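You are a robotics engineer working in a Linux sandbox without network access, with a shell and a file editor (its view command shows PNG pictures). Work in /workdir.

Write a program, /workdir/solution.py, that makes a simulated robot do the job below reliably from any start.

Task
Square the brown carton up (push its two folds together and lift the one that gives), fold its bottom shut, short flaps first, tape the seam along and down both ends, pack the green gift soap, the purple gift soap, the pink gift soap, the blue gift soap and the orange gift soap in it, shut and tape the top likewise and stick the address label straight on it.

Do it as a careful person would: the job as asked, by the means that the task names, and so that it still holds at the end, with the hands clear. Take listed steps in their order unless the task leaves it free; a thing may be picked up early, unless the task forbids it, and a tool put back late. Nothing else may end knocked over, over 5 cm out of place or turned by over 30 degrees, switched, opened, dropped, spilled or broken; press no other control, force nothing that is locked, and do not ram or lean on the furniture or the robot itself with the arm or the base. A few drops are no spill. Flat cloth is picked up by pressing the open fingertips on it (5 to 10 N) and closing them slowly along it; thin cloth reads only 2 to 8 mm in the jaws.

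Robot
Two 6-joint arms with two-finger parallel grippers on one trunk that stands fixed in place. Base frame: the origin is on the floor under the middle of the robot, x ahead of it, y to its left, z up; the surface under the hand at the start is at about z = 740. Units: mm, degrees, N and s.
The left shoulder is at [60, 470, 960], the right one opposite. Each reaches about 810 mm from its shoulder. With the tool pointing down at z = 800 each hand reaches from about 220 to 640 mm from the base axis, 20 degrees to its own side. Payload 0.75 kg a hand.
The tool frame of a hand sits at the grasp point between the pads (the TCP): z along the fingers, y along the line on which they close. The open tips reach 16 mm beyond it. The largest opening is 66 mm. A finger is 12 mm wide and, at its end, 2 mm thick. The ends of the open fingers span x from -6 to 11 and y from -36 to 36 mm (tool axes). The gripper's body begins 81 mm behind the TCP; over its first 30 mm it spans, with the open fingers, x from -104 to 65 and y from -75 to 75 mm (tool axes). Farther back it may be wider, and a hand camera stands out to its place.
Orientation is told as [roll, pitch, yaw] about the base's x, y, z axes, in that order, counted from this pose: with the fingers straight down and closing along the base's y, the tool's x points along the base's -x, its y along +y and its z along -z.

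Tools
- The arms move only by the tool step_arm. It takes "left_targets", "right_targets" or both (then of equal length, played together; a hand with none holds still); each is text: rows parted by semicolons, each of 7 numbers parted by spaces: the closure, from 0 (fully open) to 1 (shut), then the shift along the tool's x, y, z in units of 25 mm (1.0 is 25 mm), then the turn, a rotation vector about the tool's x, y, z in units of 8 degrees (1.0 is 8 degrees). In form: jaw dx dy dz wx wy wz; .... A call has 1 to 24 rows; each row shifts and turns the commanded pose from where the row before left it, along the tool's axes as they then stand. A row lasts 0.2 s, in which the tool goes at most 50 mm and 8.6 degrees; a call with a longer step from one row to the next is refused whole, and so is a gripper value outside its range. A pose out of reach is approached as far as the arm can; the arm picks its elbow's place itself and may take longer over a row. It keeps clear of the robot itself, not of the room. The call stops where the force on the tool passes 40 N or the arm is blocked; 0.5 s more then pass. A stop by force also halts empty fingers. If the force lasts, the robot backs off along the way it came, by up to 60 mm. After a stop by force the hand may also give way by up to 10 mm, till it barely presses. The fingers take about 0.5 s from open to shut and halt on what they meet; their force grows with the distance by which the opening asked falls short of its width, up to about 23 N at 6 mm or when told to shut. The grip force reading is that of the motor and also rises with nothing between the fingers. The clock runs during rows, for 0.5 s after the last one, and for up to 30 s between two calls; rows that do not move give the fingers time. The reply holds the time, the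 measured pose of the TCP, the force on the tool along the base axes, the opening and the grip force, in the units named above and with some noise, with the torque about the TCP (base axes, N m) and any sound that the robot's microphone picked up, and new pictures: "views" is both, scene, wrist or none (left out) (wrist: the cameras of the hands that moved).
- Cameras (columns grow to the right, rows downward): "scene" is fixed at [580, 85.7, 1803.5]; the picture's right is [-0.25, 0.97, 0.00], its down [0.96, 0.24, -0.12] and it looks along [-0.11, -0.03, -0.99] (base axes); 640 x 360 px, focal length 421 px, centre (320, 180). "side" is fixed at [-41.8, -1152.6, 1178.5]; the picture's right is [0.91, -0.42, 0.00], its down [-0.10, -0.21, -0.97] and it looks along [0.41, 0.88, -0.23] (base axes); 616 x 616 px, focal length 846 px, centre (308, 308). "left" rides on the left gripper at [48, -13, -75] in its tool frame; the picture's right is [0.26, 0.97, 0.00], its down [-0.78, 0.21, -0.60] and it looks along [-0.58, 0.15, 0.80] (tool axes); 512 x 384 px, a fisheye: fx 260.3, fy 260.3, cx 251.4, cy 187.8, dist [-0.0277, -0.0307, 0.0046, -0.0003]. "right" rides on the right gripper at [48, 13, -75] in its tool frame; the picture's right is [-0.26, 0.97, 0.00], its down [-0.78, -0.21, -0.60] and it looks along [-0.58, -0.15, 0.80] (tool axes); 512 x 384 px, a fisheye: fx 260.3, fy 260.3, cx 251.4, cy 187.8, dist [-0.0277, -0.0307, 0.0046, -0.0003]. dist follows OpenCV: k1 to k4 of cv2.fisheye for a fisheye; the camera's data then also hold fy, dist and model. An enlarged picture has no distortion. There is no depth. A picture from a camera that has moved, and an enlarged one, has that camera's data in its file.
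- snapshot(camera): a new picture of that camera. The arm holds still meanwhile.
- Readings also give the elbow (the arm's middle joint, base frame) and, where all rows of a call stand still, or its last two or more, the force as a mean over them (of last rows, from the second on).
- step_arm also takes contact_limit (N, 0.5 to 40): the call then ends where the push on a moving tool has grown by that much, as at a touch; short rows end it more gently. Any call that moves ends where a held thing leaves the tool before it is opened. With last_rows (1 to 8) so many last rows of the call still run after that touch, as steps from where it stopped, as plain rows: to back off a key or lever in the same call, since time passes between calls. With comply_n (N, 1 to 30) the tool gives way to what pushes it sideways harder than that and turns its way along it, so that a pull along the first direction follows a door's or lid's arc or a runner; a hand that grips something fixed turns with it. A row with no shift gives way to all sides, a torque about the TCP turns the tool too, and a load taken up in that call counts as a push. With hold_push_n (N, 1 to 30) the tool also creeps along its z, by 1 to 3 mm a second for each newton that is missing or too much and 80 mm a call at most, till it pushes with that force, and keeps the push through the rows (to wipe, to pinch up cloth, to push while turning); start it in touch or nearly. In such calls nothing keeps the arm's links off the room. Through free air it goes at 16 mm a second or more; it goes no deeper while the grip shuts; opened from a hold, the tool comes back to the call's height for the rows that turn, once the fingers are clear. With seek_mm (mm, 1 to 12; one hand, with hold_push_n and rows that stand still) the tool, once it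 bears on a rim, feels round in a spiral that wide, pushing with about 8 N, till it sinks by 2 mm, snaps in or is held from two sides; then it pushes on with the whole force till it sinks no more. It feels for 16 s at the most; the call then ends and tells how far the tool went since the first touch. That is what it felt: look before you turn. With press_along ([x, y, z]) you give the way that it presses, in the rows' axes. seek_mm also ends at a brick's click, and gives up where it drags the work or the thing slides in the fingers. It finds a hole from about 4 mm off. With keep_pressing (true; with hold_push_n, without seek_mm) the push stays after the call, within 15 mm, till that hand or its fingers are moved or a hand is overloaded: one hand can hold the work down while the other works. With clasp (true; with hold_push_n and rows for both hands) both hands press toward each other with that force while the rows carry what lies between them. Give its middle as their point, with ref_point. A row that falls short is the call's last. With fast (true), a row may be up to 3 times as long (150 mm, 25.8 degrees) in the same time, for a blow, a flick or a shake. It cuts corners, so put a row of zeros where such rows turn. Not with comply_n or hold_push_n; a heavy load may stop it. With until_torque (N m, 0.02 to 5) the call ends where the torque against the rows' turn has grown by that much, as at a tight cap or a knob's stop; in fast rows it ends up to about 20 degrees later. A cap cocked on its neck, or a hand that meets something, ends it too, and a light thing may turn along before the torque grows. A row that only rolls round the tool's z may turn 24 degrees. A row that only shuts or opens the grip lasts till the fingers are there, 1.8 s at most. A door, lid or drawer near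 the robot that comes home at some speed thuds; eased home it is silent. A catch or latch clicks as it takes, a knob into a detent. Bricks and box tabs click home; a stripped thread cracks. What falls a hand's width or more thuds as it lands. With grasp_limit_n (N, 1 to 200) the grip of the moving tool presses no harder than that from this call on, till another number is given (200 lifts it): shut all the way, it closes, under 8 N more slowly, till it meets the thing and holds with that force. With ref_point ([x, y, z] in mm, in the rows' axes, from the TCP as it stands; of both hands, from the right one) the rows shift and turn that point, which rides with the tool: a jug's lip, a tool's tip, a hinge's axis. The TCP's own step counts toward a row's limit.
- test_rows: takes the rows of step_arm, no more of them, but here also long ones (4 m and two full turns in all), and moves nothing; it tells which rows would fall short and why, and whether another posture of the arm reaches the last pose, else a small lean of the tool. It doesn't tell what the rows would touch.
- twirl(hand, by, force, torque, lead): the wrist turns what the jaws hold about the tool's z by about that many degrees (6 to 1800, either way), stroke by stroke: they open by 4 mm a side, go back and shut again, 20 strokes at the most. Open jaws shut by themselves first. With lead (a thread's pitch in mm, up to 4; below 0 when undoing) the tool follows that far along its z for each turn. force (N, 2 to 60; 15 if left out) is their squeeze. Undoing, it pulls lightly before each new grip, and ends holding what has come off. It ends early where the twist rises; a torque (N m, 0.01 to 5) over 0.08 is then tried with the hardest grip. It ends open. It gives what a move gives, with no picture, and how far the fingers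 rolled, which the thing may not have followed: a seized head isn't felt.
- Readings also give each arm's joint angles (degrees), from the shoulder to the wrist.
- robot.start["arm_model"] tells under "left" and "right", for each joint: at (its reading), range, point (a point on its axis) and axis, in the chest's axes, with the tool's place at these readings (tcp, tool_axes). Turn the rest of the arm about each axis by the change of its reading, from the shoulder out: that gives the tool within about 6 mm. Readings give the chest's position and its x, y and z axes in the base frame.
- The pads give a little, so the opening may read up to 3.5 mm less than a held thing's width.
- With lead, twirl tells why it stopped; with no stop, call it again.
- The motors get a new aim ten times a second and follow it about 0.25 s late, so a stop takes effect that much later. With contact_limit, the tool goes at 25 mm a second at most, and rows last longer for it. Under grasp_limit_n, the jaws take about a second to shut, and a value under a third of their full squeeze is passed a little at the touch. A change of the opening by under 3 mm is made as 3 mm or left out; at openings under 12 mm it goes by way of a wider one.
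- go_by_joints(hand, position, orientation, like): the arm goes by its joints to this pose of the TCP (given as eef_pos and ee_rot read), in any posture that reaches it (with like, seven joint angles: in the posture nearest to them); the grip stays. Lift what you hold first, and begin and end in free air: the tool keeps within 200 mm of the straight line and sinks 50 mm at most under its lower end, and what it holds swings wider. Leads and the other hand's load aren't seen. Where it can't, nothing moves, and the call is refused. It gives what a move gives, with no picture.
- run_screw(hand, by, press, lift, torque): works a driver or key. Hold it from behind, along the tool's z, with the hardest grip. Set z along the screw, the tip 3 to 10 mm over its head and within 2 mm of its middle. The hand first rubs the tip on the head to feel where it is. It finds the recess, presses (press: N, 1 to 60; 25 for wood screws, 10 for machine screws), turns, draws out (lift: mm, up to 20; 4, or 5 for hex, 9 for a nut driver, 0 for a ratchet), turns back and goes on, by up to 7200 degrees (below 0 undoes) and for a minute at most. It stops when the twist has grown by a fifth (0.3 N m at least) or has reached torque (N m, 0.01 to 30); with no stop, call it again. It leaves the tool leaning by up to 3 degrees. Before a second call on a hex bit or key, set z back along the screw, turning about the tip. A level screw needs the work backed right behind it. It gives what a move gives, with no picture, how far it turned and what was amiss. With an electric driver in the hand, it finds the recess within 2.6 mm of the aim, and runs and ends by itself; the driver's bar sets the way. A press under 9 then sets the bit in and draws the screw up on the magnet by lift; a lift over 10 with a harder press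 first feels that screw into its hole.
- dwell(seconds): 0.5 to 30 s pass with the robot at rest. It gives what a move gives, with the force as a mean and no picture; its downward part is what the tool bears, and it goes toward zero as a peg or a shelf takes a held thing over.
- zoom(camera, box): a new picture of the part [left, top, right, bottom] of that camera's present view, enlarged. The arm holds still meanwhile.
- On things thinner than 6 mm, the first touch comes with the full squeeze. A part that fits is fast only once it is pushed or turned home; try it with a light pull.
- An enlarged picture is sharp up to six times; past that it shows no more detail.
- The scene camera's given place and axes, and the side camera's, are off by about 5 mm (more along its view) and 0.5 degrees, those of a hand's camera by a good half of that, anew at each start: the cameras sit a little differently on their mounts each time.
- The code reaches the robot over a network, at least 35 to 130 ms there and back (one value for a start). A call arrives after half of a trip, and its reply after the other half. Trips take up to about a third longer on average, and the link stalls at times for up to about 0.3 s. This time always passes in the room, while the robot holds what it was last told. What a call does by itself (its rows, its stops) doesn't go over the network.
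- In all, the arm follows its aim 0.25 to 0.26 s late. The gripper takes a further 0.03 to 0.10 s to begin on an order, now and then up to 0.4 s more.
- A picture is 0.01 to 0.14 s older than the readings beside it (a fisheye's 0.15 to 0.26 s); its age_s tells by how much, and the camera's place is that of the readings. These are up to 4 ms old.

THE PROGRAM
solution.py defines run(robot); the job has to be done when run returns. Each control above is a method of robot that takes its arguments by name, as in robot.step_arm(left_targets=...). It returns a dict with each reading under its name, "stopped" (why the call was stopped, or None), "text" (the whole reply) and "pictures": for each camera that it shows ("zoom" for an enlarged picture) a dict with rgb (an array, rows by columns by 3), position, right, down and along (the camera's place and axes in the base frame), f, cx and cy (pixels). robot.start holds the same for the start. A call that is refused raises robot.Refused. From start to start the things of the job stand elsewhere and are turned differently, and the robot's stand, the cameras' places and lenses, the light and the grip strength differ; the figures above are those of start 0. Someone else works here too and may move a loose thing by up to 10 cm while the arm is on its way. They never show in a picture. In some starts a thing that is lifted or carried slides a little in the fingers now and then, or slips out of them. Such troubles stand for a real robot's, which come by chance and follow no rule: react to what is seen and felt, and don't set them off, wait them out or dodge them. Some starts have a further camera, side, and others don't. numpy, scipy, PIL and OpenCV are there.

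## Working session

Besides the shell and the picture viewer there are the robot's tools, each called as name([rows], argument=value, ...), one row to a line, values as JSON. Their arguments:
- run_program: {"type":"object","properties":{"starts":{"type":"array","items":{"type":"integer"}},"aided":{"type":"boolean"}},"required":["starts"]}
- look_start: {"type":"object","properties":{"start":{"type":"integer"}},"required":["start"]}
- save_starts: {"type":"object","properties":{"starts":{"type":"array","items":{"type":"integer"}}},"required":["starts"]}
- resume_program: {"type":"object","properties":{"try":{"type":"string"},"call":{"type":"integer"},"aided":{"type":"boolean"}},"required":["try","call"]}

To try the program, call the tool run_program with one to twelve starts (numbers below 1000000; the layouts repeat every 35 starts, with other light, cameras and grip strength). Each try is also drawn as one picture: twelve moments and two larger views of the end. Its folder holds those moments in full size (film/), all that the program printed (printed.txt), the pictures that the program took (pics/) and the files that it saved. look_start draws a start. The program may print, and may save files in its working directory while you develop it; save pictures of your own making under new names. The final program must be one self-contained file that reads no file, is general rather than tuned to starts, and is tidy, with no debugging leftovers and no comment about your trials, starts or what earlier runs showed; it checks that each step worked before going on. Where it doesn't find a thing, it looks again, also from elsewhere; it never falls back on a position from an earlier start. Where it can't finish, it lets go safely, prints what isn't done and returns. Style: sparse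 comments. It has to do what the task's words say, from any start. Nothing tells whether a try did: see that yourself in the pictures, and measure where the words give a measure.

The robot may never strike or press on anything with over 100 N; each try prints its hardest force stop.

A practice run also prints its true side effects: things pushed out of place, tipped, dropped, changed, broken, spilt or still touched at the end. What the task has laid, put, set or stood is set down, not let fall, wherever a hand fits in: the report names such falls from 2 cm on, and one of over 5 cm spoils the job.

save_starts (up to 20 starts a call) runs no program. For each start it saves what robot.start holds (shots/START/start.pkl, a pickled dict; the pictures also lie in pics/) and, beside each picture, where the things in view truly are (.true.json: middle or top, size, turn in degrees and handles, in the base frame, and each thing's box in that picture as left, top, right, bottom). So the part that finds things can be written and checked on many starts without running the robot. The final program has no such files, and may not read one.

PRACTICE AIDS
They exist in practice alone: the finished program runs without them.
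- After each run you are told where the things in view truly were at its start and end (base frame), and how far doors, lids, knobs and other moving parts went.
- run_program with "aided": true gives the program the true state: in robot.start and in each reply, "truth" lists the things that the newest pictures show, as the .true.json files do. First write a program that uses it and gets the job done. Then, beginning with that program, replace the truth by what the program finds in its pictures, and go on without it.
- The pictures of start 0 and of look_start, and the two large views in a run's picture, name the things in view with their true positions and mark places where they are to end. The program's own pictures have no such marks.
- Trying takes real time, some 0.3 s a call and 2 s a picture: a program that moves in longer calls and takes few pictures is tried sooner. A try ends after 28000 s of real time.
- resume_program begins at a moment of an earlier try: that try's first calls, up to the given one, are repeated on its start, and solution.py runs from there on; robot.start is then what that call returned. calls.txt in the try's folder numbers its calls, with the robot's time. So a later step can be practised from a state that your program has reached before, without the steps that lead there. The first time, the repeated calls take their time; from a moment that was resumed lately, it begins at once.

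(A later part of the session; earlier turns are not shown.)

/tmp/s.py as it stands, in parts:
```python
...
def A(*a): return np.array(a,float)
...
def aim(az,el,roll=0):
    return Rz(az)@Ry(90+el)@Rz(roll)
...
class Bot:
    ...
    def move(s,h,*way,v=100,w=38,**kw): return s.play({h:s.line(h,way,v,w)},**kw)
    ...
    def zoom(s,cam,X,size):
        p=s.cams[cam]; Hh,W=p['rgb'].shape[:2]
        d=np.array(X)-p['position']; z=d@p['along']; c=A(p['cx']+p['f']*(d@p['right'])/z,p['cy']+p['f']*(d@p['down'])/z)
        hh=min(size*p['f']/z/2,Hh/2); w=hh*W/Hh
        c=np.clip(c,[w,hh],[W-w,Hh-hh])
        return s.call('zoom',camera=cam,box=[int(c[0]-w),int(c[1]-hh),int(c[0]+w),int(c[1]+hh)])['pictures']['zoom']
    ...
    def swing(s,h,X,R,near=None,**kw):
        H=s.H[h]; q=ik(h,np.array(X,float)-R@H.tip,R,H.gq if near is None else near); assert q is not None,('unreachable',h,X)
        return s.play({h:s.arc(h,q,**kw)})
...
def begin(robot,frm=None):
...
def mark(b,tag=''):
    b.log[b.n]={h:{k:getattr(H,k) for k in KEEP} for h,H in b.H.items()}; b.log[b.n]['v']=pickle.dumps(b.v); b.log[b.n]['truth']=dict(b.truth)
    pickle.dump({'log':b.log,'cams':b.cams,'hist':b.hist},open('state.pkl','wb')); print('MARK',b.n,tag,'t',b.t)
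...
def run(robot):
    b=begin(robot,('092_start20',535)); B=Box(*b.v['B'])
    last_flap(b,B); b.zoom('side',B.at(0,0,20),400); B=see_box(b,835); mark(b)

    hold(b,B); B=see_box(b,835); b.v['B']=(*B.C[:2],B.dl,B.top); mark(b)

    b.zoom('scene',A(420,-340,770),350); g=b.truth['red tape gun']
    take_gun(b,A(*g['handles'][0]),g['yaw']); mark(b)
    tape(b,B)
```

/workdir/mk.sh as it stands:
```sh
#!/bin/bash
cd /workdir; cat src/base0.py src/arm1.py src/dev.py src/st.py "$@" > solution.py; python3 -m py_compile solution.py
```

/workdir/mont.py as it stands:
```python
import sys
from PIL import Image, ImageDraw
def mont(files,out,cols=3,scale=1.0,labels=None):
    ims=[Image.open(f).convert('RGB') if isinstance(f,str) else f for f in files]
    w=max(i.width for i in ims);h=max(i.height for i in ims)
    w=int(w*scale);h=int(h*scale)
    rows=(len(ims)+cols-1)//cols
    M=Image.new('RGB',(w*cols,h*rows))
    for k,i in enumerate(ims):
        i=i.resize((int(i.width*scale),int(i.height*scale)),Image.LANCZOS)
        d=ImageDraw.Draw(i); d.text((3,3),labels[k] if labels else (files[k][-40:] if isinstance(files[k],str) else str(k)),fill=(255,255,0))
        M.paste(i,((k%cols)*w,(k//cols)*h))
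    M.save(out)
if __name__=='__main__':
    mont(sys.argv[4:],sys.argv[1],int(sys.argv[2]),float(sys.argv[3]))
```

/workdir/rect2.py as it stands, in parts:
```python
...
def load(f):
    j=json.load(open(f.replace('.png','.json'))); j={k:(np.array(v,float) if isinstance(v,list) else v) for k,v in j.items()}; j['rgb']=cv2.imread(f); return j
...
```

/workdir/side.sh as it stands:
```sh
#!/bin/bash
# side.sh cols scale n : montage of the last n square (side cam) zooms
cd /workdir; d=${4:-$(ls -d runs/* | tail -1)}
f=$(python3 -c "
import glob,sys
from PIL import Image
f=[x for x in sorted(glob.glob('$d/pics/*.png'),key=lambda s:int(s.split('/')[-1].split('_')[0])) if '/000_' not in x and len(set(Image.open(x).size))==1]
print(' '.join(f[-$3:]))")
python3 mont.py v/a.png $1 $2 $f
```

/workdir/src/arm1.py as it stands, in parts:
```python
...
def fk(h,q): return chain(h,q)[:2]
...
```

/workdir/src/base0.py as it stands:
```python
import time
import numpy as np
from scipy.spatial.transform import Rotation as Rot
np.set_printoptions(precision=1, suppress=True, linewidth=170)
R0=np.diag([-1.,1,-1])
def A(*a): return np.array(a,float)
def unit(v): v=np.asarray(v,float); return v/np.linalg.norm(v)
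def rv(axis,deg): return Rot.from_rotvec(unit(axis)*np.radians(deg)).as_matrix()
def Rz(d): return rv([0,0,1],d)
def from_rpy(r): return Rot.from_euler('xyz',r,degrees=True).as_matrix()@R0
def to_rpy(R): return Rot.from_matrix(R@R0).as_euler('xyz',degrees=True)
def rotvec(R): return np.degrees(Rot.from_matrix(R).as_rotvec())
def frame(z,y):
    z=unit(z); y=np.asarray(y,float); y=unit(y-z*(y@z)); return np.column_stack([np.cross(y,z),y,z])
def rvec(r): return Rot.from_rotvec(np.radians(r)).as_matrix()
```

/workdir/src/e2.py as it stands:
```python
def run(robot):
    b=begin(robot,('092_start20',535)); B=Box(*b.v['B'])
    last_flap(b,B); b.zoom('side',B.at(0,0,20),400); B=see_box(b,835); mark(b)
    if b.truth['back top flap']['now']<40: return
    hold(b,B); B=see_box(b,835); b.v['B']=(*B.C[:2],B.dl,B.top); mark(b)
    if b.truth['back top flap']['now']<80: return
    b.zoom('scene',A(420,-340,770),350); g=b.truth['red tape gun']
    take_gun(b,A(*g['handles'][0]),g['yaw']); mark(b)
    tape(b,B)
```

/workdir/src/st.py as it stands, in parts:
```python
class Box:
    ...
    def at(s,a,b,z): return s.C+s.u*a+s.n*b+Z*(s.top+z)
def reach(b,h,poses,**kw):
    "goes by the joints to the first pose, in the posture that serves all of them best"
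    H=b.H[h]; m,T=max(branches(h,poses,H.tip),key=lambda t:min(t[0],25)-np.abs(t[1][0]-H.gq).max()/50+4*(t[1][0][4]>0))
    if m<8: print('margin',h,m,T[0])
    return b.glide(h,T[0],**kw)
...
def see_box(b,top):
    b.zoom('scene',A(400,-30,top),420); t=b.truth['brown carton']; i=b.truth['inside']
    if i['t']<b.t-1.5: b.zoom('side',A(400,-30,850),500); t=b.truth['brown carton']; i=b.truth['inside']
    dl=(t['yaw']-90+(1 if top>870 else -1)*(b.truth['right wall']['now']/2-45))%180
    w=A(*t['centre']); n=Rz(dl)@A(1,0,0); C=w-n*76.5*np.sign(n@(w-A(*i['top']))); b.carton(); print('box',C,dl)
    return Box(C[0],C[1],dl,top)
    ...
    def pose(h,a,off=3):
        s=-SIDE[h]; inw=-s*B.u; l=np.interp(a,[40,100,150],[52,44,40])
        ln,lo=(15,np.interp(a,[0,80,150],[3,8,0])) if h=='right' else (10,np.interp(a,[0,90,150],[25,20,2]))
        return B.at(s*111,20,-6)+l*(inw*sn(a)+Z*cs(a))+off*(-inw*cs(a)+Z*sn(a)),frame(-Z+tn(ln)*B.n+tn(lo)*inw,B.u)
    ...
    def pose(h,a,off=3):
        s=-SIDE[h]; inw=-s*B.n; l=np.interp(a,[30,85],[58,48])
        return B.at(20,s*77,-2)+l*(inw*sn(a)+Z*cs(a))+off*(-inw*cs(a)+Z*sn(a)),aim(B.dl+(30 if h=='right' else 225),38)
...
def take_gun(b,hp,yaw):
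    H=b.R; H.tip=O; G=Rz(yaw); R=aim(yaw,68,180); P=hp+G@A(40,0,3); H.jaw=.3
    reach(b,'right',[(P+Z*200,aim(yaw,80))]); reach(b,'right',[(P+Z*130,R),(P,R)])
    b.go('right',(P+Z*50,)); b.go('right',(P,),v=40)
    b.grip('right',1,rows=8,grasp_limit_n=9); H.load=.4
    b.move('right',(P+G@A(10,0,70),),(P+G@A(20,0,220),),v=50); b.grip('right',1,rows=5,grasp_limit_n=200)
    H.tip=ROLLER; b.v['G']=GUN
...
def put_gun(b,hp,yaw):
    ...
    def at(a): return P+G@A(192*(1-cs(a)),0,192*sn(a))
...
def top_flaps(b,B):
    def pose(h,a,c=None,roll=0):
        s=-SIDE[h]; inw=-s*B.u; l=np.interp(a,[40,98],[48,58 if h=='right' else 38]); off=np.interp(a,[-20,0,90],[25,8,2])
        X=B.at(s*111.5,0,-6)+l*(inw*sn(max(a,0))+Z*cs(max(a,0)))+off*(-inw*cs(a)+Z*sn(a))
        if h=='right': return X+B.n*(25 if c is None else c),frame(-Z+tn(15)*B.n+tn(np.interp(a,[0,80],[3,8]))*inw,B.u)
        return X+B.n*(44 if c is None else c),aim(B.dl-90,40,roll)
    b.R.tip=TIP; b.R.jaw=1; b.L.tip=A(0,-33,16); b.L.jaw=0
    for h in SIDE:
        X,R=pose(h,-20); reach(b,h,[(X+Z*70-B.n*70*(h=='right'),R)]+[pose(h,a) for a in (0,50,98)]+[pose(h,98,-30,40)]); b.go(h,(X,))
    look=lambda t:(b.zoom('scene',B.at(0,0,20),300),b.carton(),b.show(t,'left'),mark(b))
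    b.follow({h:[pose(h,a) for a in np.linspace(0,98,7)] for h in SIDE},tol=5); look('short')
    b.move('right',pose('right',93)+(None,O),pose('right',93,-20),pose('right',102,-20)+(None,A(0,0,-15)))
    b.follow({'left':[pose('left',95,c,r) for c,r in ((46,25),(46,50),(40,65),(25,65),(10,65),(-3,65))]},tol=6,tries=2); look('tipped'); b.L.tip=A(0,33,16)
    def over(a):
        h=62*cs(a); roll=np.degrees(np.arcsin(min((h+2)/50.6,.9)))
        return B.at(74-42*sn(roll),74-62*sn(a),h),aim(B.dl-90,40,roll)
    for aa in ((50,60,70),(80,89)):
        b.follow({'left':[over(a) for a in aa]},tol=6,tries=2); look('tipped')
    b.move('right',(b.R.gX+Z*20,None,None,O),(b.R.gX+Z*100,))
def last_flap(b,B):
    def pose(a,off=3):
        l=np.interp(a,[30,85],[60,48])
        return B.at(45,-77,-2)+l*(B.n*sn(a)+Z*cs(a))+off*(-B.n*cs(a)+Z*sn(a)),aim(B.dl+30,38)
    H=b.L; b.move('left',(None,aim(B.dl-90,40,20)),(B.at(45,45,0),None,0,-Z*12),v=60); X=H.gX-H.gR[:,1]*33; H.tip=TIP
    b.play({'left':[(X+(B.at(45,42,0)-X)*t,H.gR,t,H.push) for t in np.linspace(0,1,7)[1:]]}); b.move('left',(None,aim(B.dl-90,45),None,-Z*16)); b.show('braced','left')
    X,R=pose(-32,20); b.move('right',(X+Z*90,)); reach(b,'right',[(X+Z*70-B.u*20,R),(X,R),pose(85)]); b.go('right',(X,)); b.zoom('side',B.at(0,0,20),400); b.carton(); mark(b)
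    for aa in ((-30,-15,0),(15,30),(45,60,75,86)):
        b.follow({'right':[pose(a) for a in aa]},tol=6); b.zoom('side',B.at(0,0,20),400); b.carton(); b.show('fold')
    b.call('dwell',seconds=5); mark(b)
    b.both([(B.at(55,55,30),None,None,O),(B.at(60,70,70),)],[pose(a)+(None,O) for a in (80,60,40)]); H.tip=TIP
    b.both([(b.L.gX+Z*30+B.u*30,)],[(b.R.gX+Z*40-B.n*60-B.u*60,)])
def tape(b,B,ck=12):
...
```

```bash
cd /workdir && head -22 $(ls -d runs/* | tail -1)/printed.txt; ./side.sh 5 0.5 15
```

```text
#538 braced l X [379.   -8.4 829.6] err [-12.3  -0.8  -5.4] push [  0.   0. -16.] F [-2.3 -0.6 -0.4] gap 0.0
#543 carton lw=88 bw=92 lb=90 fb=90 bb=90 lt=98 ft=67 bt=-29 C[486.0, 7.0, 787.0] y-54 t90
MARK 543  t 765.4
#547 carton lw=88 bw=92 lb=90 fb=90 bb=90 lt=98 ft=67 bt=-29 C[486.0, 7.0, 787.0] y-54 t90
#547 fold l X [379.   -8.4 829.6] err [-12.3  -0.8  -5.4] push [  0.   0. -16.] F [-2.9  0.1  0.1] gap 0.0
#547 fold r X [ 316.6 -104.3  892.5] err [ 0.2 -0.4 -0.5] push [-0.6 -0.9  0.9] F [-5.9 -6.   2.8] gap 0.0
#550 carton lw=88 bw=92 lb=90 fb=90 bb=90 lt=98 ft=67 bt=-21 C[491.0, 11.0, 787.0] y-53 t90
#550 fold l X [384.   -5.  829.6] err [-7.3  2.6 -5.4] push [  0.   0. -16.] F [-0.7  1.1 -0.3] gap 0.0
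#550 fold r X [336.4 -80.8 887.8] err [ 1.3 -0.8  1.3] push [-0.3 -0.5  0.5] F [ -9.3 -11.7   6.7] gap 0.0
#559 carton lw=88 bw=92 lb=90 fb=90 bb=90 lt=97 rt=85 ft=48 bt=-12 C[494.0, 23.0, 787.0] y-50 t90
#559 fold l X [394.    2.4 830. ] err [ 2.7 10.1 -5. ] push [  0.   0. -16.] F [1.3 5.1 1.1] gap 0.0
#559 fold r X [352.  -65.8 851.5] err [ 4.4 -1.9 12.1] push [ -0.6   4.  -16.7] F [-12.3 -13.7  31.2] gap 0.0
MARK 560  t 784.7
#564 carton rw=88 lw=88 bw=92 lb=90 bb=90 lt=88 rt=85 ft=48 bt=-22 C[494.0, 23.0, 787.0] y-50 t90
box [436.4 -27.3 787. ] 41.150000000000006
MARK 564  t 788.7
```

View /workdir/v/a.png

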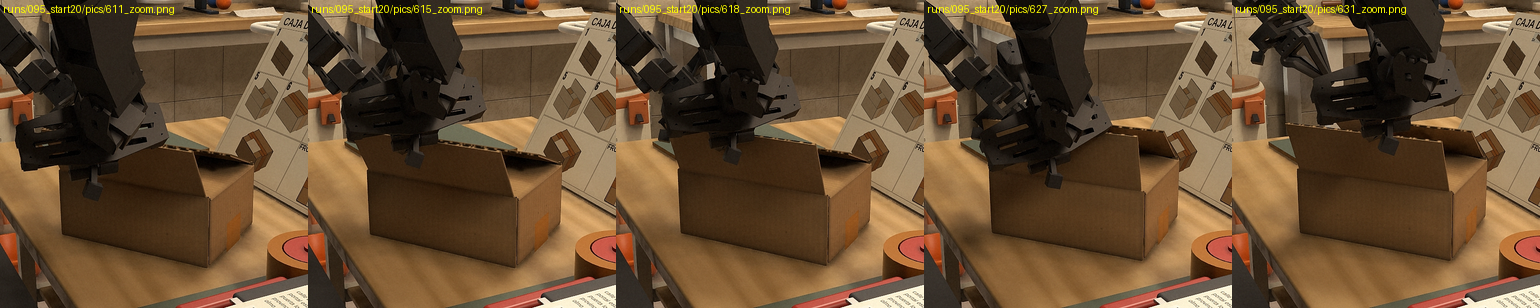

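```bash
cd /workdir && python3 - <<'E'
s=open('src/st.py').read()
s=s.replace("    b.move('right',(b.R.gX+Z*20,None,None,O),(b.R.gX+Z*100,))\n","")
s=s.replace("b.move('left',(None,aim(B.dl-90,40,20)),(B.at(45,45,0),None,0,-Z*12),v=60)","b.move('left',(None,aim(B.dl-90,40,-20),None,-Z*5),(B.at(45,42,2),),v=60)")
s=s.replace("X,R=pose(-32,20); b.move('right',(X+Z*90,));","X,R=pose(-32,20); b.move('right',(b.R.gX+Z*20,None,None,O),(b.R.gX+Z*110,),(X+Z*90,));")
open('src/st.py','w').write(s)
E
sed -i "s/('092_start20',535)/('092_start20',532)/" src/e2.py
./mk.sh src/e2.py; sed 's/^    if b.truth.*return$//' solution.py > /tmp/s.py; cp solution.py /tmp/keep.py; cp /tmp/s.py solution.py; BOX=400,-68,52 python3 dry.py | grep -v wd; cp /tmp/keep.py solution.py; rm -f v/a.png
```

```text
26.767606732622106 [[  8.6  20.9  71.   46.9  66.9 -45.5]
 [  2.4  43.2  70.7  65.4  73.  -54.6]
 [ 43.9  -2.4 107.2  12.2  29.1 -16.2]
 [ 99.8  39.3  83.7 -72.7  73.8  56.6]]
  !line 228/447 left margin 39 q6 3 step 7 [  41.2   31.3   88.6 -129.7  -43.1   95.4] [404.3  28.6 886.9]
dry ok
```

resume_program(try="092_start20", call=532, aided=true)

```text
start 20: the program ran to its end; ended at 872 s after 85 calls; force stops 0; side effects: none; picture: runs/096_start20/film.png
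truly, at the start (base frame, mm): brown carton middle [478.0, 74.0, 742.0], turned -85.0 degrees; green gift soap middle [615.0, 306.0, 764.0], turned 100.0 degrees; brown carton inside top [438.0, 70.0, 818.0], turned -85.0 degrees; purple gift soap middle [602.0, 415.0, 764.0], turned 93.0 degrees; pink gift soap middle [531.0, 296.0, 764.0], turned 95.0 degrees; blue gift soap middle [517.0, 405.0, 764.0], turned 102.0 degrees; orange gift soap middle [440.0, 340.0, 764.0], turned 99.0 degrees; address label middle [372.0, -438.0, 824.0], turned -89.0 degrees; brown carton back bottom flap middle [408.0, -83.0, 751.0], turned to 0.0 degrees (shut 90.0, open 0.0); brown carton right bottom flap middle [415.0, -118.0, 744.0], turned to -0.0 degrees (shut 90.0, open 0.0); brown carton front bottom flap middle [394.0, 66.0, 742.0], turned to 0.0 degrees (shut 90.0, open 0.0); brown carton back wall middle [491.0, -76.0, 751.0], turned to 178.0 degrees (shut 90.0, open 0.0); brown carton left bottom flap middle [395.0, 101.0, 748.0], turned to 0.0 degrees (shut 90.0, open 0.0); brown carton right wall middle [495.0, -111.0, 744.0], turned to 2.0 degrees (shut 90.0, open 0.0); soap board middle [524.0, 351.0, 744.0], turned 97.0 degrees; brown carton left wall middle [474.0, 109.0, 748.0], turned to 2.0 degrees (shut 90.0, open 0.0)
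truly, at the end (base frame, mm): brown carton middle [445.0, -9.0, 787.0], turned -38.0 degrees; green gift soap middle [429.0, -123.0, 762.0], turned 47.0 degrees; brown carton inside top [398.0, -69.0, 748.0], turned -38.0 degrees; pink gift soap middle [386.0, -85.0, 758.0], turned 48.0 degrees; blue gift soap middle [449.0, -122.0, 792.0], turned 79.0 degrees; address label middle [371.0, -439.0, 824.0], turned -88.0 degrees; brown carton front top flap middle [426.0, -32.0, 856.0], turned to 52.7 degrees (shut 90.0, open 0.0); brown carton left top flap middle [342.0, -24.0, 830.0], turned to 88.5 degrees (shut 90.0, open 0.0); brown carton back top flap middle [373.0, -108.0, 856.0], turned to 52.7 degrees (shut 90.0, open 0.0); brown carton left wall middle [312.0, -1.0, 787.0], turned to 88.1 degrees (shut 90.0, open 0.0); brown carton right top flap middle [457.0, -117.0, 830.0], turned to 88.5 degrees (shut 90.0, open 0.0); brown carton back wall middle [354.0, -132.0, 787.0], turned to 91.9 degrees (shut 90.0, open 0.0); brown carton left bottom flap middle [342.0, -24.0, 745.0], turned to 89.7 degrees (shut 90.0, open 0.0); brown carton front bottom flap middle [422.0, -39.0, 742.0], turned to 90.0 degrees (shut 90.0, open 0.0); brown carton back bottom flap middle [377.0, -102.0, 742.0], turned to 90.0 degrees (shut 90.0, open 0.0); brown carton right wall middle [487.0, -140.0, 787.0], turned to 88.1 degrees (shut 90.0, open 0.0)
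truly, parts that move: brown carton back bottom flap turns from 90 (shut) to 0 (open) degrees: 0 at the start, 0 to 90.1 on the way, 90 at the end; brown carton right bottom flap turns from 90 (shut) to 0 (open) degrees: -0 at the start, -0 to 89.7 on the way, 89.7 at the end; brown carton front bottom flap turns from 90 (shut) to 0 (open) degrees: 0 at the start, 0 to 90.1 on the way, 90 at the end; brown carton back wall turns from 90 (shut) to 0 (open) degrees: 178 at the start, 91.9 to 178 on the way, 91.9 at the end; brown carton left bottom flap turns from 90 (shut) to 0 (open) degrees: 0 at the start, 0 to 89.8 on the way, 89.7 at the end; brown carton right wall turns from 90 (shut) to 0 (open) degrees: 2 at the start, 2 to 88.1 on the way, 88.1 at the end; brown carton left wall turns from 90 (shut) to 0 (open) degrees: 2 at the start, 2 to 88.1 on the way, 88.1 at the end; brown carton front top flap turns from 90 (shut) to 0 (open) degrees: 0.5 at the start, -57.7 to 90.3 on the way, 52.7 at the end
w=88 bw=92 lb=90 fb=90 lt=90 rt=90 ft=90 bt=90 C[445.0, -9.0, 787.0] y-38 t90
box [398.9 -70.1 787. ] 52.95
MARK 571  t 793.5
STOP 583 stopped in row 10 (right hand): the held thing left the tool; the commanded pose is now the measured one
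MARK 584  t 820.4
25.713636372507167 [[  8.5  21.8  69.5  47.   68.  -45.9]
 [  2.5  44.3  68.7  64.9  74.1 -54. ]
 [ 43.3  -2.7 107.4  14.5  29.4 -19.3]
 [100.2  37.9  86.4 -73.3  73.1  57.8]]
589 upright unz read [-157.4   -5.    73.1] true [-335.6 -117.   -57. ] tilt 90 cock 41 push [0. 0. 0.] res [ 0.3 -0.3 -0.2] F [ 0.3 -0.6  2. ] gap 0.0
   wd 529 [  8.5  21.6  69.7  47.2  67.9 -45.9]
MARK 589  t 827.8
593 near unz read [-140.1   -0.2  -30.8] true [-335.6 -117.   -57. ] tilt 90 cock 41 push [0. 0. 0.] res [-0.2  0.3 -0.7] F [ 3.6 -4.4  3.4] gap 0.0
   wd 546 [  1.4  47.3  62.6  64.4  76.5 -51.9]
MARK 593  t 831.9
595 wall unz read [-106.     6.   -21.4] true [-335.6 -117.   -57. ] tilt 90 cock 41 push [ 4. -0.  0.] res [-3.5 -1.   0.1] F [-14.3  12.1  -4.7] gap 0.0
   wd 532 [  4.   43.9  68.4  66.3  74.8 -53.4]
MARK 595  t 833.6
598 edge unz read [-88.2   2.8  41.4] true [-335.6 -117.   -57. ] tilt 90 cock 41 push [ 2. -0.  0.] res [-1.4 -2.1  0.6] F [-10.7  11.   -0.7] gap 0.0
   wd 497 [  9.9  22.6  81.2  58.   65.  -51.1]
MARK 598  t 838.8
601 top unz read [ 29.2 -13.1  11.9] true [-335.6 -117.   -57. ] tilt 90 cock 41 push [ 0.  0. -7.] res [ 0.8 -5.4 10.7] F [-1.8 10.9  1.2] gap 0.0
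   wd 398 [ 49.4  -3.5 109.1   4.2  28.   -8.2]
MARK 601  t 845.2
NOTE 603 left hand out of reach, approached as far as the arm can: row 4 (row 4: the arm can't take that pose from this posture; short by 6.0 mm and 3.0 degrees)
610 low unz read [130.3  -6.  -11.8] true [-335.6 -117.   -57. ] tilt 90 cock 41 push [0. 0. 0.] res [-0.3 -2.4 -0.2] F [-9.4 -8.2  1.7] gap 0.0
   wd 490 [100.9  35.3  83.3 -73.5  75.6  52.2]
MARK 610  t 860.0
612 wall unz read [100.7  -7.1 -46. ] true [-335.6 -117.   -57. ] tilt 90 cock 41 push [-4.  0.  0.] res [ 3.9 -1.8 -0.8] F [-0.3 -0.5  3.9] gap 0.0
   wd 478 [ 98.6  38.1  87.1 -75.7  74.1  56.9]
MARK 612  t 863.4
614 cut unz read [ 97.4  -3.1 -41.8] true [-335.6 -117.   -57. ] tilt 90 cock 41 push [-4.  0.  0.] res [ 3.4 -2.1 -1.1] F [ 9.2  9.4 -6.2] gap 0.0
   wd 448 [ 93.9  26.4  95.9 -72.8  63.6  60.4]
MARK 614  t 865.1
NOTE 617 left hand out of reach, approached as far as the arm can: row 9 (row 9: joint 4, 6 at its end (1 is at the shoulder); short by 8.0 mm and 0.0 degrees)
MARK 617  t 871.5
```

```bash
cd /workdir && head -22 $(ls -d runs/* | tail -1)/printed.txt; ./side.sh 5 0.5 15
```

```text
#535 braced l X [404.7   3.7 841.9] err [13.4 11.3  6.9] push [  0.   0. -16.] F [-1.   9.6 11.9] gap 0.0
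#540 carton lw=88 bw=92 lb=90 fb=90 bb=90 lt=89 rt=86 ft=58 bt=-29 C[446.0, -9.0, 787.0] y-39 t90
MARK 540  t 761.8
#544 carton lw=88 bw=92 lb=90 fb=90 lt=89 rt=86 ft=58 bt=-1 C[446.0, -9.0, 787.0] y-39 t90
#544 fold l X [405.6   4.4 841.6] err [14.3 12.   6.6] push [  0.   0. -16.] F [-2.  11.4 12.8] gap 0.0
#544 fold r X [ 315.7 -104.7  892.2] err [-0.8 -0.7 -0.8] push [ 0.  -0.3  1.7] F [-7.9 -8.1  1.9] gap 0.0
#547 carton lw=88 bw=92 lb=90 fb=90 lt=89 rt=87 ft=58 bt=29 C[446.0, -9.0, 787.0] y-39 t90
#547 fold l X [405.6   4.4 841.6] err [14.3 12.   6.6] push [  0.   0. -16.] F [-1.8 10.3 13.1] gap 0.0
#547 fold r X [334.2 -80.3 887.9] err [-0.9 -0.3  1.5] push [0.7 0.5 1.8] F [-8.3 -9.8  4.2] gap 0.0
#553 carton lw=88 bw=92 lb=90 bb=90 lt=90 rt=90 ft=58 bt=90 C[446.0, -9.0, 787.0] y-39 t90
#553 fold l X [405.6   4.3 841.6] err [14.3 11.9  6.6] push [  0.   0. -16.] F [-1.1 10.2 13.9] gap 0.0
#553 fold r X [348.6 -63.  843.9] err [1.1 0.9 4.5] push [-0.7 -1.5 -7.2] F [ 0.9  1.4 14. ] gap 0.0
MARK 554  t 777.6
#558 carton rw=88 lw=88 bw=92 bb=90 lt=88 rt=88 ft=49 bt=52 C[445.0, -9.0, 787.0] y-38 t90
box [398.9 -70.1 787. ] 52.95
MARK 558  t 781.7
#570 hold l X [326.9 -14.  839.9] err [1.4 0.6 4.9] push [  0.   0. -16.] F [ 1.5 -2.9 15.6] gap 65.2
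#571 carton lw=88 bw=92 lb=90 fb=90 lt=90 rt=90 ft=90 bt=90 C[445.0, -9.0, 787.0] y-38 t90
box [398.9 -70.1 787. ] 52.95
MARK 571  t 793.5
STOP 583 stopped in row 10 (right hand): the held thing left the tool; the commanded pose is now the measured one
MARK 584  t 820.4
```

View /workdir/v/a.png

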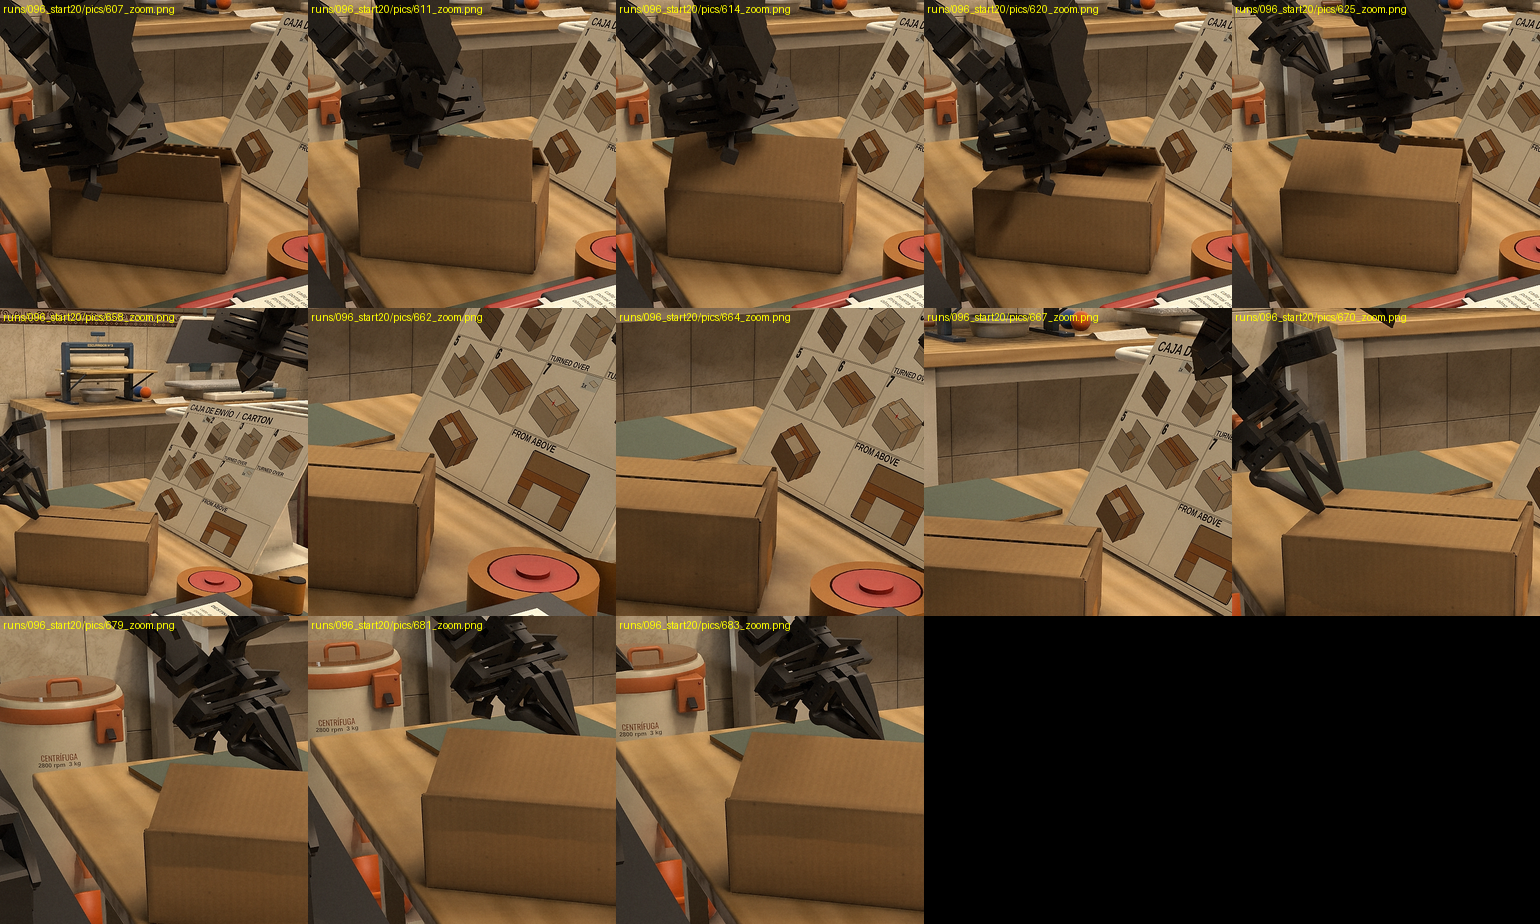

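```bash
cd /workdir && ls runs/096_start20 runs/096_start20/film | head -40; sed -n '572,586p' runs/096_start20/calls.txt | cut -c1-250; python3 - <<'E'
import pickle,numpy as np
np.set_printoptions(precision=1,suppress=True,linewidth=170)
exec(open('src/base0.py').read()); exec(open('src/arm1.py').read())
for run,a,b in (('096',575,585),('093',573,583)):
  S=pickle.load(open(f'runs/{run}_start20/state.pkl','rb')); print(S['log'][max(k for k in S['log'] if k<a+12)]['truth']['red tape gun'])
  for h in S['hist']:
    if a<=h['n']<=b and h['h']=='right':
        p,R=fk('right',h['q']); g,G=fk('right',h['gq']); print(run,h['n'],p,p-g,h['F'],h['T'],h['q'])
E
```

```text
runs/096_start20:
calls.txt
film
film.png
pics
printed.txt
solution.py
state.pkl

runs/096_start20/film:
00_633s.png
01_667s.png
02_667s.png
03_703s.png
04_741s.png
05_741s.png
06_780s.png
07_780s.png
08_826s.png
09_872s.png
10_872s.png
11_872s.png
572 793.7 s zoom
573 794.5 s go_by_joints
574 798.8 s step_arm
575 799.5 s go_by_joints
576 805.0 s step_arm
577 806.6 s step_arm
578 807.6 s step_arm
579 809.7 s step_arm
580 810.7 s step_arm
581 811.7 s step_arm
582 815.3 s step_arm
583 818.7 s step_arm
584 820.4 s step_arm
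585 825.8 s step_arm
586 826.8 s step_arm
{'name': 'red tape gun', 'centre': [454.0, -325.0, 778.0], 'size': [307.0, 125.0, 58.0], 'yaw': 5.0, 'tilt': 0, 'foot_top_z': [749.0, 807.0], 'handles': [[362.0, -349.0, 778.0]], 't': 820.4}
096 576 [ 410.5 -334.   911.8] [ 0.6 -0.1  0.8] [5.  2.6 0.3] [-0.2  0.2 -0. ] [  25.6   -1.   124.1  -13.8   37.4 -148.1]
096 577 [ 409.5 -333.1  830.2] [-0.4  0.8 -0.8] [1.  0.4 4.6] [-0.1  0.2 -0.1] [  25.9   10.2  129.7  -23.9   21.5 -135.9]
096 578 [ 409.8 -333.7  831.7] [-0.1  0.2  0.7] [ 7.6  4.2 -5.7] [-0.2  0.2 -0.1] [  25.5    9.8  129.8  -22.5   21.1 -137.7]
096 579 [ 409.7 -327.1  782.4] [-0.2  6.8  1.4] [-1.7  4.6  6.6] [-0.8  0.3 -0.2] [  26.4   18.6  130.8  -40.8   12.2 -119. ]
096 580 [ 408.9 -327.4  781.6] [-1.   6.5  0.6] [0.9 4.4 3.4] [-0.1  0.1  0.1] [  26.5   18.7  130.7  -40.3   12.6 -120.1]
096 581 [ 409.1 -327.8  781.4] [-0.8  6.1  0.4] [2.  5.8 2.1] [-0.7  0.4  0. ] [  26.6   18.8  130.5  -40.1   13.2 -119.7]
096 582 [ 408.9 -337.4  779.1] [-1.  -3.5 -1.9] [-1.1  0.4  3.6] [ 0.3 -0.   0. ] [  25.4   19.   130.8  -39.3   13.5 -119. ]
096 583 [ 421.3 -335.   863.3] [0. 0. 0.] [-3.6 -1.7 -1.2] [ 0.1 -0.3  0.1] [  24.6    6.6  125.9  -17.2   28.  -143.9]
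096 584 [ 423.4 -335.4  864.6] [ 2.1 -0.4  1.3] [ 1.4  0.5 -6.5] [ 0.1  0.  -0. ] [  24.5    6.6  125.6  -17.5   28.  -143.3]
096 585 [ 573.3 -257.3 1095.6] [ 0.6 -1.2 14.4] [-14.1  -1.2  -5. ] [-0.1 -0.2 -0.2] [  8.2  21.1  68.6  47.8  68.4 -45.8]
{'name': 'red tape gun', 'centre': [479.0, -312.0, 963.0], 'size': [307.0, 125.0, 58.0], 'yaw': 7.0, 'tilt': 34, 'foot_top_z': [849.0, 1077.0], 'handles': [[405.0, -338.0, 1016.0]], 't': 822.9}
093 574 [ 410.4 -333.8  912.3] [0.5 0.1 1.3] [4.3 1.8 0.9] [-0.1  0.1  0. ] [  25.7   -1.2  124.4  -14.1   36.9 -147.5]
093 575 [ 409.2 -333.   830.2] [-0.7  0.9 -0.8] [1.3 0.2 4.8] [-0.1  0.2 -0.1] [  25.9   10.2  129.6  -23.7   21.6 -136.1]
093 576 [ 409.8 -333.3  831.3] [-0.1  0.6  0.3] [ 7.4  4.6 -5.3] [-0.2  0.1 -0. ] [  25.6   10.   129.7  -22.3   21.4 -137.7]
093 577 [ 409.8 -327.2  782.9] [-0.1  6.7  1.9] [-1.3  4.4  8. ] [-0.7  0.3 -0.3] [  26.3   18.6  130.7  -39.3   12.4 -120.4]
093 578 [ 409.2 -327.9  781.7] [-0.7  6.   0.7] [-0.7  4.9  2.2] [-0.2  0.1  0.1] [  26.5   18.7  130.7  -40.5   12.8 -119.5]
093 579 [ 409.1 -327.9  781.6] [-0.8  6.   0.6] [0.9 3.9 4.8] [-0.2  0.1  0.1] [  26.5   18.8  130.7  -40.7   12.8 -119.3]
093 580 [ 408.  -337.4  778.1] [-1.9 -3.5 -2.9] [-0.2  1.5  3.4] [-0.  -0.  -0.1] [  25.3   19.1  130.9  -38.6   13.3 -119.6]
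093 581 [ 429.4 -335.9  996.1] [-0.5 -3.  -4.9] [  3.3   1.9 -10. ] [-0. -0.  0.] [  23.8   -4.4  110.    -9.2   55.1 -154.7]
093 582 [ 429.4 -335.5  997.5] [-0.5 -2.6 -3.5] [  4.6   2.4 -10.4] [-0.1 -0.   0.1] [  23.8   -4.4  109.8   -9.2   55.4 -155. ]
093 583 [ 586.2 -237.8 1078.1] [-0.8 -0.6 -3.1] [-11.9  -3.1  -5.6] [-0.2  0.2  0.2] [ 11.8  22.2  69.3  43.3  60.9 -36.2]
```

```bash
cd /workdir
cat > src/e2.py <<'E'
def run(robot):
    b=begin(robot,('096_start20',571)); B=Box(*b.v['B'])
    b.zoom('side',A(360,-439,810),260); b.zoom('scene',A(400,-439,810),200); print(b.truth['address label'])
    for i in range(3):
        b.zoom('scene',A(420,-340,770),350); g=b.truth['red tape gun']; print(g)
        take_gun(b,A(*g['handles'][0]),g['yaw']); print('gap',b.R.gap); mark(b)
        if b.R.gap>15: break
        b.R.load=0; b.R.tip=O; b.move('right',(b.R.gX+Z*100,)); b.swing('right',A(330,-480,1000),aim(0,70))
    else: return
    tape(b,B); put_gun(b,A(364,-334,778),1); mark(b)
    reach(b,'right',[(B.at(-200,-60,90),aim(B.dl+20,60))]); b.zoom('scene',B.at(0,0,0),300); b.zoom('side',B.at(0,0,0),400); B=see_box(b,835); b.v['B']=(*B.C[:2],B.dl,B.top); mark(b)
E
./mk.sh src/e2.py; rm -f v/a.png
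```

```text
(no output)
```

resume_program(try="096_start20", call=571, aided=true)

```text
start 20: the program ran to its end; ended at 903 s after 64 calls; force stops 0; side effects: none; picture: runs/097_start20/film.png
truly, at the start (base frame, mm): brown carton middle [478.0, 74.0, 742.0], turned -85.0 degrees; green gift soap middle [615.0, 306.0, 764.0], turned 100.0 degrees; brown carton inside top [438.0, 70.0, 818.0], turned -85.0 degrees; purple gift soap middle [602.0, 415.0, 764.0], turned 93.0 degrees; pink gift soap middle [531.0, 296.0, 764.0], turned 95.0 degrees; blue gift soap middle [517.0, 405.0, 764.0], turned 102.0 degrees; orange gift soap middle [440.0, 340.0, 764.0], turned 99.0 degrees; address label middle [372.0, -438.0, 824.0], turned -89.0 degrees; brown carton back bottom flap middle [408.0, -83.0, 751.0], turned to 0.0 degrees (shut 90.0, open 0.0); brown carton right bottom flap middle [415.0, -118.0, 744.0], turned to -0.0 degrees (shut 90.0, open 0.0); brown carton front bottom flap middle [394.0, 66.0, 742.0], turned to 0.0 degrees (shut 90.0, open 0.0); brown carton back wall middle [491.0, -76.0, 751.0], turned to 178.0 degrees (shut 90.0, open 0.0); brown carton left bottom flap middle [395.0, 101.0, 748.0], turned to 0.0 degrees (shut 90.0, open 0.0); brown carton right wall middle [495.0, -111.0, 744.0], turned to 2.0 degrees (shut 90.0, open 0.0); soap board middle [524.0, 351.0, 744.0], turned 97.0 degrees; brown carton left wall middle [474.0, 109.0, 748.0], turned to 2.0 degrees (shut 90.0, open 0.0)
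truly, at the end (base frame, mm): brown carton middle [446.0, -9.0, 787.0], turned -38.0 degrees; address label middle [372.0, -439.0, 824.0], turned -88.0 degrees; brown carton front top flap middle [422.0, -39.0, 833.0], turned to 90.3 degrees (shut 90.0, open 0.0); brown carton left top flap middle [343.0, -24.0, 829.0], turned to 90.0 degrees (shut 90.0, open 0.0); red tape gun middle [473.0, -311.0, 778.0], turned 3.0 degrees; brown carton right top flap middle [457.0, -117.0, 829.0], turned to 90.0 degrees (shut 90.0, open 0.0); brown carton right wall middle [487.0, -140.0, 787.0], turned to 88.1 degrees (shut 90.0, open 0.0); brown carton left wall middle [312.0, -1.0, 787.0], turned to 88.1 degrees (shut 90.0, open 0.0); brown carton back top flap middle [378.0, -102.0, 833.0], turned to 90.3 degrees (shut 90.0, open 0.0); tape board middle [450.0, -371.0, 744.0], turned -89.0 degrees; brown carton back wall middle [354.0, -132.0, 787.0], turned to 91.9 degrees (shut 90.0, open 0.0); brown carton back bottom flap middle [378.0, -102.0, 742.0], turned to 90.0 degrees (shut 90.0, open 0.0); label feeder middle [397.0, -438.0, 786.0], turned -88.0 degrees; carton leaflet middle [733.0, -10.0, 873.0], turned -90.0 degrees; soap board middle [524.0, 351.0, 744.0], turned 97.0 degrees; rag rug middle [912.0, -247.0, 769.0], its own corners [[942.0, -428.0, 573.0], [926.0, -64.0, 604.0], [924.0, -71.0, 566.0], [883.0, -419.0, 583.0]], 10% lying open
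truly, parts that move: brown carton back bottom flap turns from 90 (shut) to 0 (open) degrees: 0 at the start, 0 to 90 on the way, 90 at the end; brown carton right bottom flap turns from 90 (shut) to 0 (open) degrees: -0 at the start, -0 to -0 on the way, -0 at the end; brown carton front bottom flap turns from 90 (shut) to 0 (open) degrees: 0 at the start, 0 to 90 on the way, 90 at the end; brown carton back wall turns from 90 (shut) to 0 (open) degrees: 178 at the start, 91.9 to 178 on the way, 91.9 at the end; brown carton left bottom flap turns from 90 (shut) to 0 (open) degrees: 0 at the start, 0 to 89.7 on the way, 89.7 at the end; brown carton right wall turns from 90 (shut) to 0 (open) degrees: 2 at the start, 2 to 88.1 on the way, 88.1 at the end; brown carton left wall turns from 90 (shut) to 0 (open) degrees: 2 at the start, 2 to 88.1 on the way, 88.1 at the end; brown carton left top flap turns from 90 (shut) to 0 (open) degrees: 90 at the start, 88.4 to 90 on the way, 90 at the end
-89.0, 'tilt': 0, 'foot_top_z': [823.0, 825.0], 't': 793.6}
{'name': 'red tape gun', 'centre': [463.0, -313.0, 778.0], 'size': [307.0, 125.0, 58.0], 'yaw': 3.0, 'tilt': 0, 'foot_top_z': [749.0, 807.0], 'handles': [[370.0, -336.0, 778.0]], 't': 531.5}
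gap 22.0
MARK 587  t 823.2
25.713636372507167 [[  8.5  21.8  69.5  47.   68.  -45.9]
 [  2.5  44.3  68.7  64.9  74.1 -54. ]
 [ 43.3  -2.7 107.4  14.5  29.4 -19.3]
 [100.2  37.9  86.4 -73.3  73.1  57.8]]
592 upright unz read [-159.    -5.6   72.6] true [-162.8   -4.6   62.5] tilt -16 cock 12 push [0. 0. 0.] res [-0.2  1.2 -0.8] F [ -1.7   1.7 -10. ] gap 21.7
   wd 530 [  8.4  21.8  69.1  46.8  68.2 -45.6]
MARK 592  t 830.7
596 near unz read [-137.5   -3.3  -34.1] true [-136.1   -2.5  -46.2] tilt -42 cock 12 push [0. 0. 0.] res [-0.2  0.  -0.1] F [-15.2  12.2  -8.7] gap 21.7
   wd 545 [  1.4  47.3  63.1  64.2  76.6 -52.2]
MARK 596  t 835.0
NOTE 597 heard: rip
598 wall unz read [-126.4   -4.   -32.5] true [-128.8   -1.1  -49.4] tilt -39 cock 13 push [ 4. -0.  0.] res [ 1.7 -1.4  0.7] F [-19.2  11.5  -8.3] gap 21.8
   wd 532 [  2.   44.4  68.4  65.4  74.7 -55.2]
MARK 598  t 836.7
NOTE 599 heard: snap, rip, rip, rip
601 edge unz read [-85.   -3.2  33.8] true [-92.   -7.3  15.6] tilt -26 cock 11 push [ 2. -0.  0.] res [-1.7 -0.2 -0.3] F [-13.2  11.7  -4.6] gap 21.8
   wd 495 [  9.8  23.1  81.6  57.6  65.4 -50.8]
MARK 601  t 841.8
NOTE 602 heard: rip, rip, rip, rip
604 top unz read [31.1 -9.  22. ] true [28.7 -3.9 16.7] tilt 3 cock 14 push [ 0.  0. -7.] res [ 0.7  4.4 -6.3] F [-1.2  9.7  4.6] gap 21.8
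   wd 402 [ 48.7  -4.  108.2   5.7  28.7  -7.7]
MARK 604  t 848.2
NOTE 610 heard: rip
NOTE 611 heard: rip
612 low unz read [136.7 -13.9 -19.5] true [134.1  -6.5 -19.5] tilt 55 cock 14 push [0. 0. 0.] res [-0.5 -2.9  3.1] F [-10.5  -8.4  -1.9] gap 21.8
   wd 491 [100.9  34.7  82.9 -71.1  75.6  53.4]
MARK 612  t 863.8
614 wall unz read [122.  -15.4 -56.8] true [130.7   1.6 -65.9] tilt 52 cock 17 push [-4.  0.  0.] res [-0.1 -3.6  3.9] F [ 3.  -2.5  0.8] gap 22.5
   wd 479 [100.   37.5  86.7 -73.3  73.7  59.7]
MARK 614  t 867.1
NOTE 615 heard: snap
616 cut unz read [122.8 -12.  -51.1] true [133.2   4.1 -58.5] tilt 40 cock 17 push [-4.  0.  0.] res [-1.1 -2.8  2. ] F [13.8  9.9 -9.2] gap 22.5
   wd 451 [ 95.5  26.2  95.2 -70.2  63.7  63. ]
MARK 616  t 868.8
MARK 619  t 875.2
MARK 630  t 898.5
#635 carton rw=88 lw=88 fb=90 lt=90 rt=90 ft=90 bt=90 C[446.0, -9.0, 787.0] y-38 t90
box [399.9 -70.1 787. ] 52.95
MARK 635  t 903.1
```

```bash
cd /workdir && head -12 $(ls -d runs/* | tail -1)/printed.txt; ./side.sh 5 0.55 10
```

```text
{'name': 'address label', 'centre': [372.0, -439.0, 824.0], 'size': [76.0, 114.0, 0.0], 'yaw': -89.0, 'tilt': 0, 'foot_top_z': [823.0, 825.0], 't': 793.6}
{'name': 'red tape gun', 'centre': [463.0, -313.0, 778.0], 'size': [307.0, 125.0, 58.0], 'yaw': 3.0, 'tilt': 0, 'foot_top_z': [749.0, 807.0], 'handles': [[370.0, -336.0, 778.0]], 't': 531.5}
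gap 22.0
MARK 587  t 823.2
25.713636372507167 [[  8.5  21.8  69.5  47.   68.  -45.9]
 [  2.5  44.3  68.7  64.9  74.1 -54. ]
 [ 43.3  -2.7 107.4  14.5  29.4 -19.3]
 [100.2  37.9  86.4 -73.3  73.1  57.8]]
592 upright unz read [-159.    -5.6   72.6] true [-162.8   -4.6   62.5] tilt -16 cock 12 push [0. 0. 0.] res [-0.2  1.2 -0.8] F [ -1.7   1.7 -10. ] gap 21.7
   wd 530 [  8.4  21.8  69.1  46.8  68.2 -45.6]
MARK 592  t 830.7
596 near unz read [-137.5   -3.3  -34.1] true [-136.1   -2.5  -46.2] tilt -42 cock 12 push [0. 0. 0.] res [-0.2  0.  -0.1] F [-15.2  12.2  -8.7] gap 21.7
```

View /workdir/v/a.png

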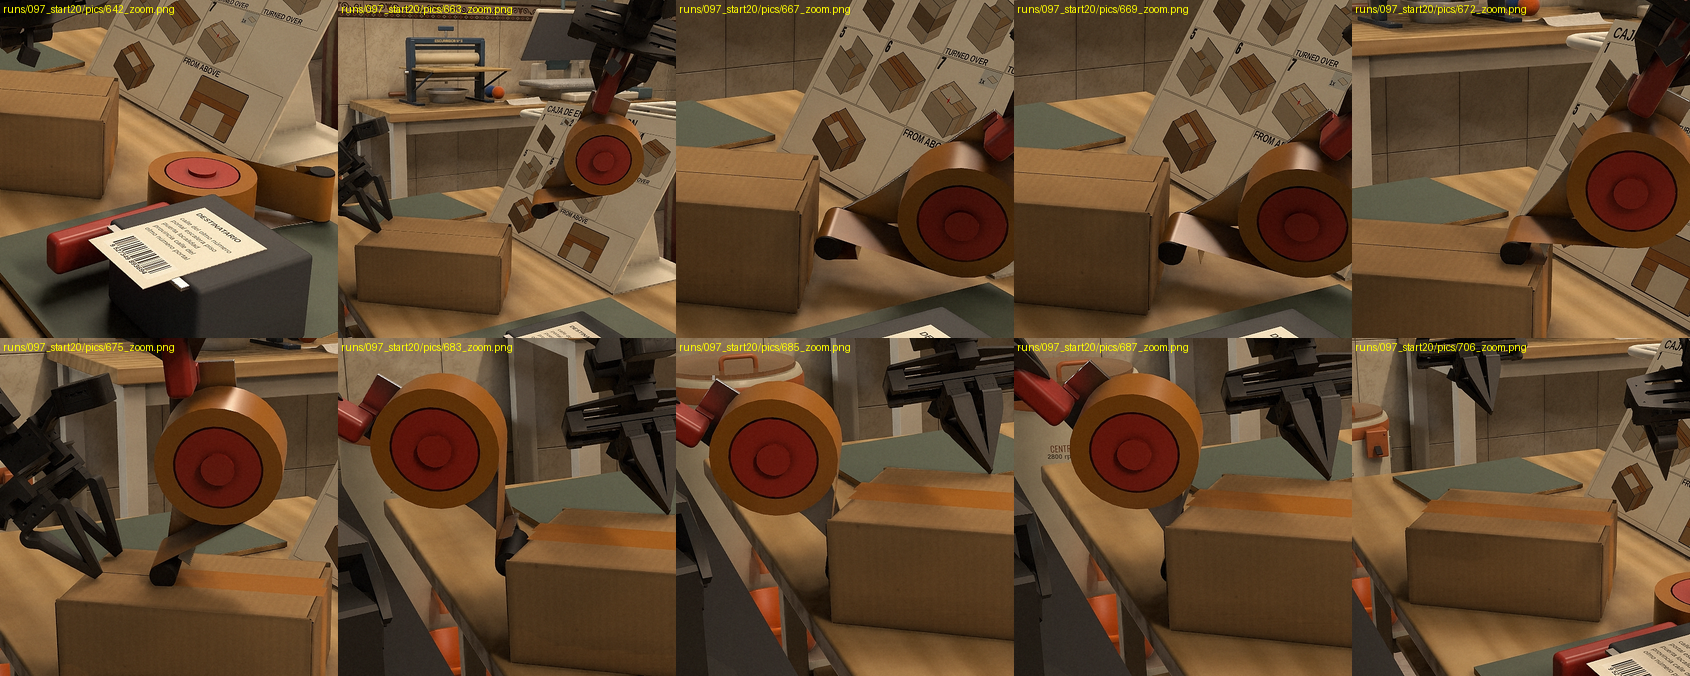

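```bash
cd /workdir && python3 - <<'E'
from PIL import Image
d='runs/097_start20/pics/'
a=Image.open(d+'706_zoom.png'); print(a.size)
b=Image.open(d+'705_zoom.png'); print(b.size)
c=Image.open(d+'643_zoom.png'); e=Image.open(d+'642_zoom.png')
W=Image.new('RGB',(1400,1000)); W.paste(a.crop((300,250,520,500)).resize((616,700)),(0,0)); W.paste(b,(620,0)); W.paste(c,(620,362)); W.paste(e.crop((60,330,600,616)),(0,705)); W.save('v/a.png')
E
```

```text
(616, 616)
(640, 360)
```

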